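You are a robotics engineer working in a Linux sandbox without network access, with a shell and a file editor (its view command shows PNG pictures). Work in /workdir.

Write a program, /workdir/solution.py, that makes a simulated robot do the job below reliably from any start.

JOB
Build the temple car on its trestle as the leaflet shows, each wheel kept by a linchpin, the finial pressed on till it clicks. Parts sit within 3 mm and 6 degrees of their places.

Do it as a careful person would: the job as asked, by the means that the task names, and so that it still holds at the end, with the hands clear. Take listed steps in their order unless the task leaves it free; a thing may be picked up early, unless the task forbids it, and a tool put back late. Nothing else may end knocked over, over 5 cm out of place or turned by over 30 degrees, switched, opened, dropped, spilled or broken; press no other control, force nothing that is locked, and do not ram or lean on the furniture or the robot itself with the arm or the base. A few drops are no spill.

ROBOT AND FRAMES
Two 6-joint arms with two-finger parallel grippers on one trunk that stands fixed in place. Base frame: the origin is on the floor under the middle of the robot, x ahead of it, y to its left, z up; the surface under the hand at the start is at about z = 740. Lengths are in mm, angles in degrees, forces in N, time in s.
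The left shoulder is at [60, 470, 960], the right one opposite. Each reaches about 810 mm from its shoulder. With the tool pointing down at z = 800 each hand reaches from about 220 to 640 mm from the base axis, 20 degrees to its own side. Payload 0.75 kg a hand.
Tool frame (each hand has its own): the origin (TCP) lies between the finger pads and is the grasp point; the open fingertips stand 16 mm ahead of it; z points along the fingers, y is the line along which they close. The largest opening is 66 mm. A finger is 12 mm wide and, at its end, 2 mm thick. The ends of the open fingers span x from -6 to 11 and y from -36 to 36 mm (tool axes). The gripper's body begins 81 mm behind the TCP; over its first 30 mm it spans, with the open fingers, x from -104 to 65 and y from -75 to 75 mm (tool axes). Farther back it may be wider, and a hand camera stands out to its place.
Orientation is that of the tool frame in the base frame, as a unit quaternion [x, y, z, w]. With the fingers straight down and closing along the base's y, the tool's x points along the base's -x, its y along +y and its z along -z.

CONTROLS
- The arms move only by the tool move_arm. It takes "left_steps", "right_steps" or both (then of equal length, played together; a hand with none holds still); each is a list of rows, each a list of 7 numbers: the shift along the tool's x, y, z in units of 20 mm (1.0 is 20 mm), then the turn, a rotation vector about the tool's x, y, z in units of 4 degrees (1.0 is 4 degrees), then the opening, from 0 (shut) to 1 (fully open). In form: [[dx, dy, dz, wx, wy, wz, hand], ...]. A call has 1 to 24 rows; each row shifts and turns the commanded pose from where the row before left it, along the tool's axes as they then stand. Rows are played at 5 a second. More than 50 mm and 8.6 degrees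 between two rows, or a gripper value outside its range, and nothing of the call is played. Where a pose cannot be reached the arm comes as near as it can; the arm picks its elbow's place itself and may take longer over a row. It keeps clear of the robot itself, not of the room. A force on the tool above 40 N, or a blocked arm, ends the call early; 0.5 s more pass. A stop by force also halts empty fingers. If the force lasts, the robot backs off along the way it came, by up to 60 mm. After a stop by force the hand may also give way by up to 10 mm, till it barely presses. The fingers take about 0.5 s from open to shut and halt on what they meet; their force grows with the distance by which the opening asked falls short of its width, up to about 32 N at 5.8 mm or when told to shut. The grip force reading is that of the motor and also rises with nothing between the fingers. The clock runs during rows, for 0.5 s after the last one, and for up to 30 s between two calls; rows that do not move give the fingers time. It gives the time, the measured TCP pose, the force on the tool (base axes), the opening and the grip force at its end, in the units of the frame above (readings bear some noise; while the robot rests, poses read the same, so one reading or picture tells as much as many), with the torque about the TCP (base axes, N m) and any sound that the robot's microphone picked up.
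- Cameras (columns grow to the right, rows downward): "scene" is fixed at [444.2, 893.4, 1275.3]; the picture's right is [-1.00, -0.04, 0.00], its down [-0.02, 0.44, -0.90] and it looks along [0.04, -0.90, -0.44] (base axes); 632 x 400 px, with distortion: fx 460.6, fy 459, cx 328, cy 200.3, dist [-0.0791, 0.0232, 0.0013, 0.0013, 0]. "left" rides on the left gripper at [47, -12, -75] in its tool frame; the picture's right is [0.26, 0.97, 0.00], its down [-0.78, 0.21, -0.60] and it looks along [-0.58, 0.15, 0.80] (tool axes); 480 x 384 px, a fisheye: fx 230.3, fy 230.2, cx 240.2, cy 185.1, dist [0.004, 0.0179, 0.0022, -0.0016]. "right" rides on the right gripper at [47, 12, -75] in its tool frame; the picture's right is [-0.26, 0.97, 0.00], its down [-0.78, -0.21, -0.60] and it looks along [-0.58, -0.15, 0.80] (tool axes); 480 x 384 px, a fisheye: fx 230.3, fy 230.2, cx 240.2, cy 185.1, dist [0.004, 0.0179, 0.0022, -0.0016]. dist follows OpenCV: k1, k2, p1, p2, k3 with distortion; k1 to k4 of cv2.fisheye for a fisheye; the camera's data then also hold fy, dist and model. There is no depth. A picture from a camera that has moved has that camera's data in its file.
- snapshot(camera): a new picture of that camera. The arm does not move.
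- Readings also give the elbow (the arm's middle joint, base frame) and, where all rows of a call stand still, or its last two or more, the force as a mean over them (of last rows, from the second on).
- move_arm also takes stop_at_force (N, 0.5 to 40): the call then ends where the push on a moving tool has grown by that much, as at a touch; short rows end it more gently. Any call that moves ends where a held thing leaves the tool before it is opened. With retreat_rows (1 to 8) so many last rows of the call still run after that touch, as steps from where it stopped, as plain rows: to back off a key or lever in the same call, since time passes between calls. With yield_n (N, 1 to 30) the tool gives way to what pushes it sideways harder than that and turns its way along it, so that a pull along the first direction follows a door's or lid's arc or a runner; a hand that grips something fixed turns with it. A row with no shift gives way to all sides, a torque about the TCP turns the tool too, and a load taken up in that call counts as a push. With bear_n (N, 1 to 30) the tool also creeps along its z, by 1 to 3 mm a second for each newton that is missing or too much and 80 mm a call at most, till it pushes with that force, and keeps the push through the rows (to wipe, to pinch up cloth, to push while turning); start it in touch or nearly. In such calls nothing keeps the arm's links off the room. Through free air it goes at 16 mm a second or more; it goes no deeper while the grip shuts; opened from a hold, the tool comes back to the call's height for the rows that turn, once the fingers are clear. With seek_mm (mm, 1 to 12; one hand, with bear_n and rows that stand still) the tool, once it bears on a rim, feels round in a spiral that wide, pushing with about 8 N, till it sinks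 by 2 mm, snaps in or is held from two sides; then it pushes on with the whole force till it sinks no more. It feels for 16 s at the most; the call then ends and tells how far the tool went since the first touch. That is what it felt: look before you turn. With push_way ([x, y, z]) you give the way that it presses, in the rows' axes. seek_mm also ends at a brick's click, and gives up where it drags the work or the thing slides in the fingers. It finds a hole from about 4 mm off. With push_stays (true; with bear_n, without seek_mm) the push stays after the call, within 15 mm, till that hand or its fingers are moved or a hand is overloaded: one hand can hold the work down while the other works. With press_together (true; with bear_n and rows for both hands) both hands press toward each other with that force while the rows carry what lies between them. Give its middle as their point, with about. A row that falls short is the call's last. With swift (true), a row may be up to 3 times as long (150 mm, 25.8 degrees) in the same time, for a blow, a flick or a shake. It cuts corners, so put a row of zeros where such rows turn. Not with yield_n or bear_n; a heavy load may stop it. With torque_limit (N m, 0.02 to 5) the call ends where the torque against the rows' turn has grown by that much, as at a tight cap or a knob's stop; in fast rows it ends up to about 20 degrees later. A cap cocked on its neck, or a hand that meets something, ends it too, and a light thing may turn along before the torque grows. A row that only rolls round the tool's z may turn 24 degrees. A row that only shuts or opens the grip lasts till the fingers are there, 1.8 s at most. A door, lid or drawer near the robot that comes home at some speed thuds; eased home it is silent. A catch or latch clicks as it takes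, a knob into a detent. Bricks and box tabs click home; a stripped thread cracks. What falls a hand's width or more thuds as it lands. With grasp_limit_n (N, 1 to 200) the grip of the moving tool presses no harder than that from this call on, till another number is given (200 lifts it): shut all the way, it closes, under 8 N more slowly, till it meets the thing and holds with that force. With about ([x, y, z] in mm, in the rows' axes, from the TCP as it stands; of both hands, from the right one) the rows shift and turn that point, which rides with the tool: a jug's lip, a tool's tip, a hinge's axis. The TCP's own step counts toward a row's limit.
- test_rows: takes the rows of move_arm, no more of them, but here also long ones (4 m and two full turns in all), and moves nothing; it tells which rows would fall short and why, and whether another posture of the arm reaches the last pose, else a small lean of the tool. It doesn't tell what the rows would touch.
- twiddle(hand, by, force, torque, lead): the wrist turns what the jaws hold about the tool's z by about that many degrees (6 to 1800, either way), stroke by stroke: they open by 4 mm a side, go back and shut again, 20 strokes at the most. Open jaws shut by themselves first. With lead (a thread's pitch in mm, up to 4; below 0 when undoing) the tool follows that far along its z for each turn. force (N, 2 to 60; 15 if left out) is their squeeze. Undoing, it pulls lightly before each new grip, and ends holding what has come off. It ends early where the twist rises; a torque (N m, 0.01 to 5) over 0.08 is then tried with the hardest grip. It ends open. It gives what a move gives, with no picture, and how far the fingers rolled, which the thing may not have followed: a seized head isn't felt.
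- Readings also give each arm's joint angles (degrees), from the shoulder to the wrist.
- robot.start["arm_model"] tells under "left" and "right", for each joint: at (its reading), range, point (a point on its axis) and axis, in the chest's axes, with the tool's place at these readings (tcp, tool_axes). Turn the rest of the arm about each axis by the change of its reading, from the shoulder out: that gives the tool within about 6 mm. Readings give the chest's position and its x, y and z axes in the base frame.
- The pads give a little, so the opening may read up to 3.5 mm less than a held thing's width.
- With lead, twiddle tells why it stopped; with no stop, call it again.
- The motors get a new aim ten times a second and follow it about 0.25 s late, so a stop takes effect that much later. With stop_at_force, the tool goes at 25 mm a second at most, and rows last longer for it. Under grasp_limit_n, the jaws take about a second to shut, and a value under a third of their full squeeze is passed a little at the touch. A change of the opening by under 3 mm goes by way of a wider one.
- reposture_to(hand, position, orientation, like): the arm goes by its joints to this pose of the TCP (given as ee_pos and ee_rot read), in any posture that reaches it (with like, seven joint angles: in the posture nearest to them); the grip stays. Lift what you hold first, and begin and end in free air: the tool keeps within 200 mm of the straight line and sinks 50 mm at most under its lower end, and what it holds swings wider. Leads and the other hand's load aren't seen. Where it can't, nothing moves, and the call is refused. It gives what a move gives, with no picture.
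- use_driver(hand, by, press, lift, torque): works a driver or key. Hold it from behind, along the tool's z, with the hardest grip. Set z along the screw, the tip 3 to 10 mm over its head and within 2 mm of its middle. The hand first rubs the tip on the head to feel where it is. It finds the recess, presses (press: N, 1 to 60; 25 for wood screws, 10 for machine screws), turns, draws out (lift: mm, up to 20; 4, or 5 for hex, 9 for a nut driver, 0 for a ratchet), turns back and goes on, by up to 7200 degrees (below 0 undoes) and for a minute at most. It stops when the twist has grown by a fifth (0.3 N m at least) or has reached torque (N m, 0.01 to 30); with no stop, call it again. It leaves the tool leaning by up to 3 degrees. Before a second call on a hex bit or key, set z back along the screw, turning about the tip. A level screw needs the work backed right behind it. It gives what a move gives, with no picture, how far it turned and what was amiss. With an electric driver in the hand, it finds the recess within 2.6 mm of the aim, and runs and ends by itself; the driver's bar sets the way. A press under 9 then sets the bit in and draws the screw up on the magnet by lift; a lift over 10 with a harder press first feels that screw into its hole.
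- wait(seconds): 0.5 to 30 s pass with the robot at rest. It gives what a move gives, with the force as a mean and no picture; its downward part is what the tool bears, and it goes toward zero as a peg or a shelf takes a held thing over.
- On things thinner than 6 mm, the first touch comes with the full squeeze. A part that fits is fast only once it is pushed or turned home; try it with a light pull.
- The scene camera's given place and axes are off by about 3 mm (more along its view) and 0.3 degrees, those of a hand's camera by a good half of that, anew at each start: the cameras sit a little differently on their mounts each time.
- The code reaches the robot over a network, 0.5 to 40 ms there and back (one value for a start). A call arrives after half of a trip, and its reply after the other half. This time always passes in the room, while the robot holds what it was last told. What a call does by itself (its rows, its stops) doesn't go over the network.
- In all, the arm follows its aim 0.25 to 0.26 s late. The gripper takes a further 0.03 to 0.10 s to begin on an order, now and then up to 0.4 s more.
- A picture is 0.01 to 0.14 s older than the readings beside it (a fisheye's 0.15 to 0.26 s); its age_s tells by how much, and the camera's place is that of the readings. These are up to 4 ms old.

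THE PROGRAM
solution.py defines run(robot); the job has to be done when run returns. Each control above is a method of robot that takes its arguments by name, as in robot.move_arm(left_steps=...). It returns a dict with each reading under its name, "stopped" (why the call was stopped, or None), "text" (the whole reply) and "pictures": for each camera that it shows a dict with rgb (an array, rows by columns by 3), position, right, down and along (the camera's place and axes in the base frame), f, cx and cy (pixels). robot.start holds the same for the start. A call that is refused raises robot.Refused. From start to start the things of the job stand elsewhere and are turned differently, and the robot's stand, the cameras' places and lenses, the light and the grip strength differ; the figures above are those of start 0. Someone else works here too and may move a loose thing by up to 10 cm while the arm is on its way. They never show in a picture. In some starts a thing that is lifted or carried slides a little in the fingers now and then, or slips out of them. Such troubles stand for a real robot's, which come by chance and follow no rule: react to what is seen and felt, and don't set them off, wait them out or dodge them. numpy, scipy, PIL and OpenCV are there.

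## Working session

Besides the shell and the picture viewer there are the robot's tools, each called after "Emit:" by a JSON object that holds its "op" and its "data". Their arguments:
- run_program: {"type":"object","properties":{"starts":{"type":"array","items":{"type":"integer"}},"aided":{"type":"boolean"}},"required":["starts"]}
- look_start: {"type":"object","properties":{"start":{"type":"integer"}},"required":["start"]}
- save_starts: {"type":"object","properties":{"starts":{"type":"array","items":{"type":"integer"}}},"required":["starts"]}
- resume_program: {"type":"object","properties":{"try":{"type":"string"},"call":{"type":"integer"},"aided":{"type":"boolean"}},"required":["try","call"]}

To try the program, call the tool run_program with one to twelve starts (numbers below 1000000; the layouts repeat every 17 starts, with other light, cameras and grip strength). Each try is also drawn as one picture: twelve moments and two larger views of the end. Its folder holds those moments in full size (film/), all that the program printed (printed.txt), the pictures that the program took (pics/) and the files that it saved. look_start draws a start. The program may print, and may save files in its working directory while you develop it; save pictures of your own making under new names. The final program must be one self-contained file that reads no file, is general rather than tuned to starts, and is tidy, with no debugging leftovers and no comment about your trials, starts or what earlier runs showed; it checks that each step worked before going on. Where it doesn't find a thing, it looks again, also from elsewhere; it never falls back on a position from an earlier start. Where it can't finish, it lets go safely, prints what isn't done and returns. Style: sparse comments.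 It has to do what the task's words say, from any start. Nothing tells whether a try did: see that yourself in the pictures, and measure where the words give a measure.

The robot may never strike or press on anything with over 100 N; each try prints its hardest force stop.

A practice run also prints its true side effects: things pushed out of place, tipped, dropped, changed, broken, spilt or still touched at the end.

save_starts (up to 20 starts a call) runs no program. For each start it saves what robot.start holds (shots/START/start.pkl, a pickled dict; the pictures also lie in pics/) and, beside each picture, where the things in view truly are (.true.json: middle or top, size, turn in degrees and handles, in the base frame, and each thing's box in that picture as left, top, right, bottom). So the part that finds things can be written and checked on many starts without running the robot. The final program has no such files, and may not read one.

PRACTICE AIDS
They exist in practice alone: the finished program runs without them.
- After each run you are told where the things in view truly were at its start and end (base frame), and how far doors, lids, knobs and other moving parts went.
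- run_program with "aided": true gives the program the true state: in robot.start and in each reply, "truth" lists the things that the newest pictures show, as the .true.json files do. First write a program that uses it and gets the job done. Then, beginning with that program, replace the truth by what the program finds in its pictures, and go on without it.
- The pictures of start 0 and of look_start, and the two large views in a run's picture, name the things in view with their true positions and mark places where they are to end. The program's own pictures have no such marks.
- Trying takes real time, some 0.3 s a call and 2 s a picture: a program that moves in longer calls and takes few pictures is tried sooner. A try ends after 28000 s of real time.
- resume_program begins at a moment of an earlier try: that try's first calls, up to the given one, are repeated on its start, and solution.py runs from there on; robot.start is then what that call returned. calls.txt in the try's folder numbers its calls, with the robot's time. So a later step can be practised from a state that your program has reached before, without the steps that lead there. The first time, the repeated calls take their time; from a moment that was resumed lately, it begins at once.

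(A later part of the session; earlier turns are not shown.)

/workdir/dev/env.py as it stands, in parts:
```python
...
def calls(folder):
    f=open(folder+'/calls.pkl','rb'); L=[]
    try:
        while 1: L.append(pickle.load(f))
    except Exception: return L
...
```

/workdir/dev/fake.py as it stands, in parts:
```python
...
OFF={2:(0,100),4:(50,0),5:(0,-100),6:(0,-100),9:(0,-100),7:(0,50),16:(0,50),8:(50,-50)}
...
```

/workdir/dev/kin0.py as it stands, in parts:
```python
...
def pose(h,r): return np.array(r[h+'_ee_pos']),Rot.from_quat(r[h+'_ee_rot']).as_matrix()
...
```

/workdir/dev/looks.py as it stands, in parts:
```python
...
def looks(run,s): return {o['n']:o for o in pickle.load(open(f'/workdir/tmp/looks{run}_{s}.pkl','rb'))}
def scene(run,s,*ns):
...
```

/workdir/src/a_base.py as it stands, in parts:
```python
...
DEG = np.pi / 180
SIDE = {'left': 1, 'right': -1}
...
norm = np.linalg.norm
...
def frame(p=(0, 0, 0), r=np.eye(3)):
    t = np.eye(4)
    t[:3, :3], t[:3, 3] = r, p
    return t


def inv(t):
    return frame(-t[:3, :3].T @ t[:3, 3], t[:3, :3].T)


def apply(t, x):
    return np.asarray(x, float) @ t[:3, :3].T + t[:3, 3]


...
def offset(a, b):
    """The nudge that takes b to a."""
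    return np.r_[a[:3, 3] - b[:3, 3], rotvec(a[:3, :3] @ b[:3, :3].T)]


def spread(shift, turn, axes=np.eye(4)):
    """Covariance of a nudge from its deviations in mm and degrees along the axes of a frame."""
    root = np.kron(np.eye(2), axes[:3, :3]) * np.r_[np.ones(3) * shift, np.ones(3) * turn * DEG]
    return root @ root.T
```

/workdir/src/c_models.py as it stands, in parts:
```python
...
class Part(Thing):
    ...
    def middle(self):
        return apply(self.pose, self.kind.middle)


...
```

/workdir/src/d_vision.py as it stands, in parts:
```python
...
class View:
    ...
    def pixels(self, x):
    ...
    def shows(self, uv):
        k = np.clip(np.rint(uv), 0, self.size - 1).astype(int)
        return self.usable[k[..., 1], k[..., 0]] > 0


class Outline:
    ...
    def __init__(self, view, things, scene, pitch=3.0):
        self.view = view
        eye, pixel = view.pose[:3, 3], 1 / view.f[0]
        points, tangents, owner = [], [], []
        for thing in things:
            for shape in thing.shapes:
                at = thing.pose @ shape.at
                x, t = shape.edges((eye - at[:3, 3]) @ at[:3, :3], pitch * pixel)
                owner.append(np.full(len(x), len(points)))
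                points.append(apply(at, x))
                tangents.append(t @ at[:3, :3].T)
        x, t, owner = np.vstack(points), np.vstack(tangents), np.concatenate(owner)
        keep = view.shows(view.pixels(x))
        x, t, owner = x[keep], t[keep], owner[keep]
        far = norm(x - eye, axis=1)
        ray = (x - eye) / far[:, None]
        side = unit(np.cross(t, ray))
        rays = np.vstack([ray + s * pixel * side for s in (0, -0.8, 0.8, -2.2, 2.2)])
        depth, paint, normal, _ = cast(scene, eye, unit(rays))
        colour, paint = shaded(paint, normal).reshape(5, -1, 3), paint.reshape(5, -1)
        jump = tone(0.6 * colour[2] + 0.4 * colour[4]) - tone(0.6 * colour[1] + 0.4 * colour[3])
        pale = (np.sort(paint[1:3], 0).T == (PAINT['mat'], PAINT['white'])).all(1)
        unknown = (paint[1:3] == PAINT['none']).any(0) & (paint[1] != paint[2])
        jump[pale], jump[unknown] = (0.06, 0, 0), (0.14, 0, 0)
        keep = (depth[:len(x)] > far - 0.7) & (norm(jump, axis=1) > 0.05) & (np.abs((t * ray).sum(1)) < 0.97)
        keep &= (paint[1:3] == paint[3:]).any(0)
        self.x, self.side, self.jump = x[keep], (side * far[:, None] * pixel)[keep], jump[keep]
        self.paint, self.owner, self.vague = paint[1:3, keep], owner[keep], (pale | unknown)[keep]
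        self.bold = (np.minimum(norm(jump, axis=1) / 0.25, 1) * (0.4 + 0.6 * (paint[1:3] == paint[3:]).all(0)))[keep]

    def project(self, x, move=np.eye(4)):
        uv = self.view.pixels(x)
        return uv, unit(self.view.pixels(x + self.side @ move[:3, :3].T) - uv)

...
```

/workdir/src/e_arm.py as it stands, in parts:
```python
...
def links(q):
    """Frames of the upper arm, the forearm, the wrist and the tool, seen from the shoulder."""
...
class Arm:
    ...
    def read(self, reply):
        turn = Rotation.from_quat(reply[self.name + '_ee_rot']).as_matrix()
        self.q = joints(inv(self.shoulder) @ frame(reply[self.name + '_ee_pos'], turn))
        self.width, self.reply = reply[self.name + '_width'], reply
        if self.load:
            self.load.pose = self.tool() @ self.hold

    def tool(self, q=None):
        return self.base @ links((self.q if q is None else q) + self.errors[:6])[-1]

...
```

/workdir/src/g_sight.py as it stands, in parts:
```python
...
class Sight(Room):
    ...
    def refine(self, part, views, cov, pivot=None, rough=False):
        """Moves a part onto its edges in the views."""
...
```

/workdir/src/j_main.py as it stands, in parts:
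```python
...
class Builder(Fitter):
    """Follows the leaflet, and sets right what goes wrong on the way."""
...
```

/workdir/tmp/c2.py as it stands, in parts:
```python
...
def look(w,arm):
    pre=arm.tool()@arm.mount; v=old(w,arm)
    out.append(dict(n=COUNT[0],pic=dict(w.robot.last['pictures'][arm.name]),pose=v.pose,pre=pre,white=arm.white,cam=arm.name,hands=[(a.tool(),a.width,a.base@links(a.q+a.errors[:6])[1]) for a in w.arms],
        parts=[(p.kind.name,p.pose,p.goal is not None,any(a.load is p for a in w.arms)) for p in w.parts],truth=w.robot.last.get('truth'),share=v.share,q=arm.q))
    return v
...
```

```bash
cd /workdir && cat > tmp/c8.py <<'EOF'
exec(open('/workdir/dev/fake.py').read())
note=lambda *a:None
out={}
for run,s in eval(sys.argv[1]):
    L=calls(f'/workdir/runs/{run}_start{s}')
    class R:
        start=L[0][2]
        def snapshot(s,camera): return cur
    w=Builder(R())
    for i,(n,k,r) in enumerate(L[:40]):
        if 'left_ee_pos' in r:
            for a in w.arms: a.read(r)
        elif n=='snapshot' and k['camera']!='scene' and sum(len(a.sights) for a in w.arms)<12: cur=r; w.look(w.arms[k['camera']=='right'])
    nom=frame(-np.r_[np.array((514,48))+OFF.get(s%17,0),758])
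    for a in w.arms:
        q=np.array([-45*SIDE[a.name],70,35,-27*SIDE[a.name],29,75*SIDE[a.name]])*DEG; d=offset(a.tool(q),nom@a.shoulder@links(q)[-1])
        print(s,a.name,(a.errors[:6]/DEG).round(1),offset(a.base,nom@a.shoulder)[:3].round(),'tip',d[:3].round(),(d[3:]/DEG).round(1))
    out[s]=[(a.errors[:6],inv(nom)@a.base) for a in w.arms]
pickle.dump(out,open(sys.argv[2],'wb'))
EOF
python tmp/c8.py "[('016',0),('016',1),('016',3),('016',4),('013',18),('013',19),('013',21)]" tmp/cal1.pkl > tmp/o1.txt & python tmp/c8.py "[('013',s) for s in (22,24,25,27,28,29,30)]" tmp/cal2.pkl >tmp/o2.txt; wait; cat tmp/o1.txt tmp/o2.txt
```

```text
0 left [ 0.6  0.3 -0.  -3.  -1.1  0.5] [-4.  4. -0.] tip [6. 8. 6.] [-2.4  0.7  1.9]
0 right [-0.4  0.3 -0.6  2.  -0.7 -0.2] [-5. -3.  0.] tip [ 3. -4.  6.] [ 2.1  0.5 -1.4]
1 left [-0.3  0.2  0.1  1.6  0.2  2.8] [ 2. -0.  0.] tip [-2. -1. -4.] [ 2.6 -2.9 -2.9]
1 right [ 0.   0.4 -1.   0.   1.  -4.5] [-1. -2.  0.] tip [-3.  0.  0.] [-1.6 -2.5  3.4]
3 left [ 0.2  0.  -0.3 -1.1 -0.3  1.1] [-2.  2. -0.] tip [1. 2. 4.] [-0.8 -0.3  0. ]
3 right [-0.8  0.2 -0.6  4.4  2.7  2.6] [ 7. -6. -0.] tip [  9. -11.   2.] [ 3.   6.5 -2.8]
4 left [-1.2  0.  -0.1  5.9 -1.2 -0.5] [-4. -3.  0.] tip [-14. -13.  -3.] [ 3.3 -4.7 -2.7]
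4 right [-0.5  0.1 -0.2  2.  -0.7 -2.4] [-3. -2. -0.] tip [ 4. -5.  5.] [ 1.1 -0.9 -0.1]
18 left [-0.4  0.2  0.3  1.6  0.1  2.8] [2. 0. 1.] tip [-3. -2. -4.] [ 2.6 -2.8 -2.9]
18 right [ 0.   0.3 -0.9 -0.   0.8 -4.7] [-1. -1.  2.] tip [-3.  0. -0.] [-1.6 -2.6  3.4]
19 left [-0.3  0.3 -0.4  1.5  2.  -3.3] [ 6. -0.  0.] tip [-3. -1. -7.] [1.  2.6 0.4]
19 right [-0.1 -0.9  0.3 -2.3  1.  -2.5] [-2.  9. -6.] tip [-1.  5. -2.] [-2.7 -2.9  2.5]
21 left [-1.2  0.5 -0.4  5.8 -1.  -0.6] [-5. -3. -0.] tip [-14. -13.  -3.] [ 3.2 -4.6 -2.7]
21 right [-0.3  0.3 -0.2  2.2 -0.9 -2.5] [-2. -4.  2.] tip [ 3. -5.  4.] [ 1.1 -0.8  0. ]
22 left [-0.1 -0.2  0.   1.  -1.7  0.4] [-6. -1. -2.] tip [-2. -3.  5.] [-0.5 -2.1  0.1]
22 right [ 0.3  0.2  0.  -1.4 -0.5 -2.3] [-1. -0.  2.] tip [-4.  3. -0.] [-1.7 -2.7  2.2]
24 left [-0.4  0.2 -0.7  1.9  2.8  4.3] [ 6. -0. -2.] tip [-4. -2. -8.] [ 4.1 -2.5 -5.1]
24 right [-0.1 -0.6 -0.3  0.1 -0.2  1.9] [-2.  1. -4.] tip [2. 2. 6.] [ 1.5  0.6 -1.4]
25 left [ 0.4 -0.5  0.6 -2.2 -2.3  2.3] [-6.  2. -0.] tip [ 4.  3. 11.] [-2.2 -1.5  0.9]
25 right [ 0.5 -0.3 -0.  -2.6 -0.1  0.4] [-1.  3. -1.] tip [-5.  7. -1.] [-1.4 -1.7  1.1]
27 left [-0.4  0.   0.   2.7  1.6  1.5] [ 5. -3. -0.] tip [-3. -4. -6.] [ 3.4 -1.8 -3.1]
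27 right [ 0.1 -0.  -0.2 -0.6  0.7 -0.6] [ 2. -0.  0.] tip [-1.  0. -1.] [-0.8 -0.3  1. ]
28 left [-0.5  0.5 -0.6  3.   0.2 -1.6] [-2. -2.  0.] tip [-8. -6. -4.] [ 1.5 -1.  -0.7]
28 right [ 1.   0.1 -0.3 -5.3 -0.1  2.8] [-1.  3.  0.] tip [-11.  11.  -4.] [-2.4 -1.9  1.1]
29 left [ 0.3 -0.6  0.3 -1.5  0.7  0.6] [4. 2. 0.] tip [4. 4. 3.] [-0.8  1.3  0.1]
29 right [ 0.   0.3 -0.7 -0.5 -1.5 -0.7] [-8. -1.  1.] tip [-4.  1.  4.] [ 0.6 -1.9 -0. ]
30 left [-0.2  0.2 -0.5  0.9  0.9 -0.5] [ 1. -0. -1.] tip [-3. -2. -3.] [ 0.8  0.2 -0.6]
30 right [ 0.3  1.  -0.5 -1.5  0.7  1.3] [ 1. -1.  3.] tip [-4.  1. -5.] [-1.2  0.4  0.4]
```

```bash
cd /workdir && cat > tmp/c9.py <<'EOF'
exec(open('/workdir/dev/looks.py').read())
run=sys.argv[1]
for s in map(int,sys.argv[2:]):
    L=calls(f'/workdir/runs/{run}_start{s}'); LK=looks(run,s)
    class R:
        start=L[0][2]
        def snapshot(s,camera): return cur
    w=Builder(R()); reg=w.register; D=[]
    def register(view,*a):
        f=reg(view,*a); view.seen=view.pose; view.fit=f; return f
    w.register=register
    for i,(n,k,r) in enumerate(L):
        if 'left_ee_pos' in r:
            for a in w.arms: a.read(r)
            lastk=k
        elif n=='snapshot':
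            if (s,i)>(0,470) and s==0 or s==1 and i>330: LK.pop(i); continue
            cur=r; a=w.arms[k['camera']=='right']; w.parts=scene(run,s,i)[0].parts; pre=a.tool()@a.mount; v=w.look(a); o=LK[i]
            o['pose']=v.pose; o['hands']=[(x.tool(),x.width,x.base@links(x.q+x.errors[:6])[1]) for x in w.arms]
            X=apply(inv(a.mount),(0,0,30)); d=[apply(inv(v.seen)@t,X)-X for t in(pre,v.pose)]; o['stale']=stale=len(lastk.get(a.name+'_steps',[0]*9))<4
            if i>27 and not stale:
                D.append([norm(x) for x in d])
                if norm(d[0])>1.2: print(s,i,a.name[0],(a.q/DEG).round(),d[0].round(1),d[1].round(1),round(v.share,2),int(v.fit.count))
    print(s,'median, 90%',np.percentile(D,(50,90),axis=0).T)
    pickle.dump(list(LK.values()),open(f'/workdir/tmp/looks{run}_{s}.pkl','wb'))
EOF
python tmp/c9.py 016 0 1 > tmp/o1.txt & python tmp/c9.py 016 3 4 >tmp/o2.txt; wait; cat tmp/o1.txt tmp/o2.txt
```

```text
0 30 l [-39.  28.  76.  16.  59. -72.] [-0.1  0.5  1.1] [-0.1  0.4  0.8] 0.7 192
0 50 r [ 73.  13. 111. -27.  62.  43.] [-0.7 -0.9  0.6] [-0.4 -0.6  0.3] 0.74 321
0 385 l [-37.   7.  91. -21.  40.  11.] [-0.6  0.1  1.1] [-0.6  0.2  1.1] 0.76 89
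0 median, 90% [[0.63 1.08]
 [0.45 0.87]]
1 45 r [ 63.  43.  78. -80.  36.  58.] [-0.9 -0.4  0.8] [-0.  -0.2  0.1] 0.41 122
1 201 l [-71.  31. 109.  98.  50. -59.] [-0.3 -0.8  0.9] [-0.3 -0.7  0.8] 0.77 216
1 223 r [ 25.  45.  57.  61.  69. -69.] [ 0.1 -1.3  0.8] [-0.  -1.   0.7] 0.79 196
1 243 r [ 26.  46.  57.  61.  69. -69.] [ 0.  -1.1  0.7] [-0.  -1.   0.6] 0.81 158
1 246 r [ 28.  45.  84. -61.  21.  85.] [-0.5 -2.2  0.7] [-0.5 -2.2  0.7] 1.0 36
1 median, 90% [[0.61 1.29]
 [0.47 1.13]]
3 104 l [-73.  52.  71.  78.  63. -36.] [ 0.2 -0.9  0.8] [-0.1 -0.4  0.4] 0.68 168
3 median, 90% [[0.57 0.98]
 [0.42 0.66]]
4 121 l [-56.  27.  97.  36.  78.  25.] [-0.6 -1.2 -1.5] [-0.6 -0.9 -1.3] 0.82 288
4 median, 90% [[0.53 0.97]
 [0.41 0.82]]
```

```bash
cd /workdir && python - <<'EOF'
import re
p='src/d_vision.py'; s=open(p).read()
old=s[s.index("        self.x, self.side, self.jump = x[keep]"):s.index("    def project(self, x, move")]
new='''        normal = normal.reshape(5, -1, 3)
        facing = -(normal[1:3] * ray).sum(2).min(0)
        bold = np.minimum(norm(jump, axis=1) / 0.25, 1) * (0.4 + 0.6 * (paint[1:3] == paint[3:]).all(0))
        bold *= np.where((normal[1] * normal[2]).sum(1) > 0.95, np.clip(3 * facing - 0.8, 0.1, 1), 1)
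        self.x, self.side, self.jump = x[keep], (side * far[:, None] * pixel)[keep], jump[keep]
        self.paint, self.owner, self.vague, self.bold = paint[1:3, keep], owner[keep], (pale | unknown)[keep], bold[keep]

'''
open(p,'w').write(s.replace(old,new))
EOF
cat > tmp/d1.py <<'EOF'
exec(open('/workdir/dev/looks.py').read())
run=sys.argv[1]; D=collections.defaultdict(list)
for s in map(int,sys.argv[2:]):
    for n in looks(run,s):
        if n<27: continue
        w,(v,)=scene(run,s,n); t=time.time()
        for p in w.parts:
            if p.pose is None or p is w.held or p.goal is not None or not v.shows(v.pixels(p.middle)): continue
            b=p.pose; f=w.refine(p,[v],spread(1.5,2)); p.pose=b
            if not f.outlines: continue
            tot=f.outlines[0].bold.sum()
            if tot>12:
                D[p.kind.name].append(f.share)
                if f.share<.22: print(s,n,p.kind.name,p.middle.round(),int(norm(p.middle-v.pose[:3,3])),round(f.share,2),int(tot))
for k,x in D.items(): print(k,len(x),np.percentile(x,(3,10,50,90)))
print(time.time()-t)
EOF
python tmp/d1.py 016 0 1 > tmp/o1.txt & python tmp/d1.py 016 3 4 >tmp/o2.txt; wait; cat tmp/o1.txt tmp/o2.txt
```

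```text
0 48 blue dome [   4. -344.    8.] 246 0.21 70
0 109 wheel [-125.  215.   28.] 400 0.12 83
0 134 wheel [-125.  215.   28.] 401 0.11 93
0 195 wheel [-125.  215.   28.] 398 0.12 81
0 215 wheel [-125.  215.   28.] 383 0.12 117
0 241 wheel [-125.  215.   28.] 386 0.09 115
0 436 white dome [ -0.  -0. 200.] 133 0.05 142
0 437 white dome [ -0.  -0. 200.] 178 0.01 109
1 294 white dome [ -0.  -0. 200.] 135 0.04 108
1 295 white dome [ -0.  -0. 200.] 181 0.02 88
linchpin 97 [0.71 0.78 0.98 1.  ]
pillar 66 [0.54 0.62 0.76 0.86]
blue dome 33 [0.54 0.64 0.77 0.86]
lotus seat 25 [0.27 0.31 0.66 0.81]
wheel 98 [0.12 0.31 0.53 0.64]
finial 21 [0.65 0.83 0.95 1.  ]
roof 15 [0.34 0.41 0.59 0.76]
orange dome 24 [0.25 0.42 0.58 0.76]
white dome 19 [0.01 0.04 0.76 0.87]
0.020167112350463867
4 127 roof [-101.  310.   45.] 260 0.03 246
4 129 roof [-101.  310.   45.] 174 0.0 396
4 133 roof [-101.  310.   45.] 259 0.04 281
4 135 roof [-101.  310.   45.] 174 0.0 394
4 227 roof [-101.  310.   45.] 237 0.0 181
4 243 roof [-101.  310.   45.] 303 0.01 114
4 244 roof [-101.  310.   45.] 351 0.03 34
4 267 roof [-101.  310.   45.] 309 0.0 165
4 268 roof [-101.  310.   45.] 353 0.0 30
linchpin 124 [0.53 0.78 0.98 1.  ]
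blue dome 54 [0.67 0.73 0.77 0.82]
wheel 75 [0.34 0.4  0.55 0.72]
finial 19 [0.51 0.78 0.97 1.  ]
pillar 148 [0.53 0.62 0.78 0.86]
lotus seat 27 [0.63 0.71 0.81 0.83]
white dome 21 [0.7  0.74 0.78 0.83]
roof 34 [0.   0.   0.54 0.67]
orange dome 16 [0.47 0.54 0.74 0.85]
0.07611608505249023
```

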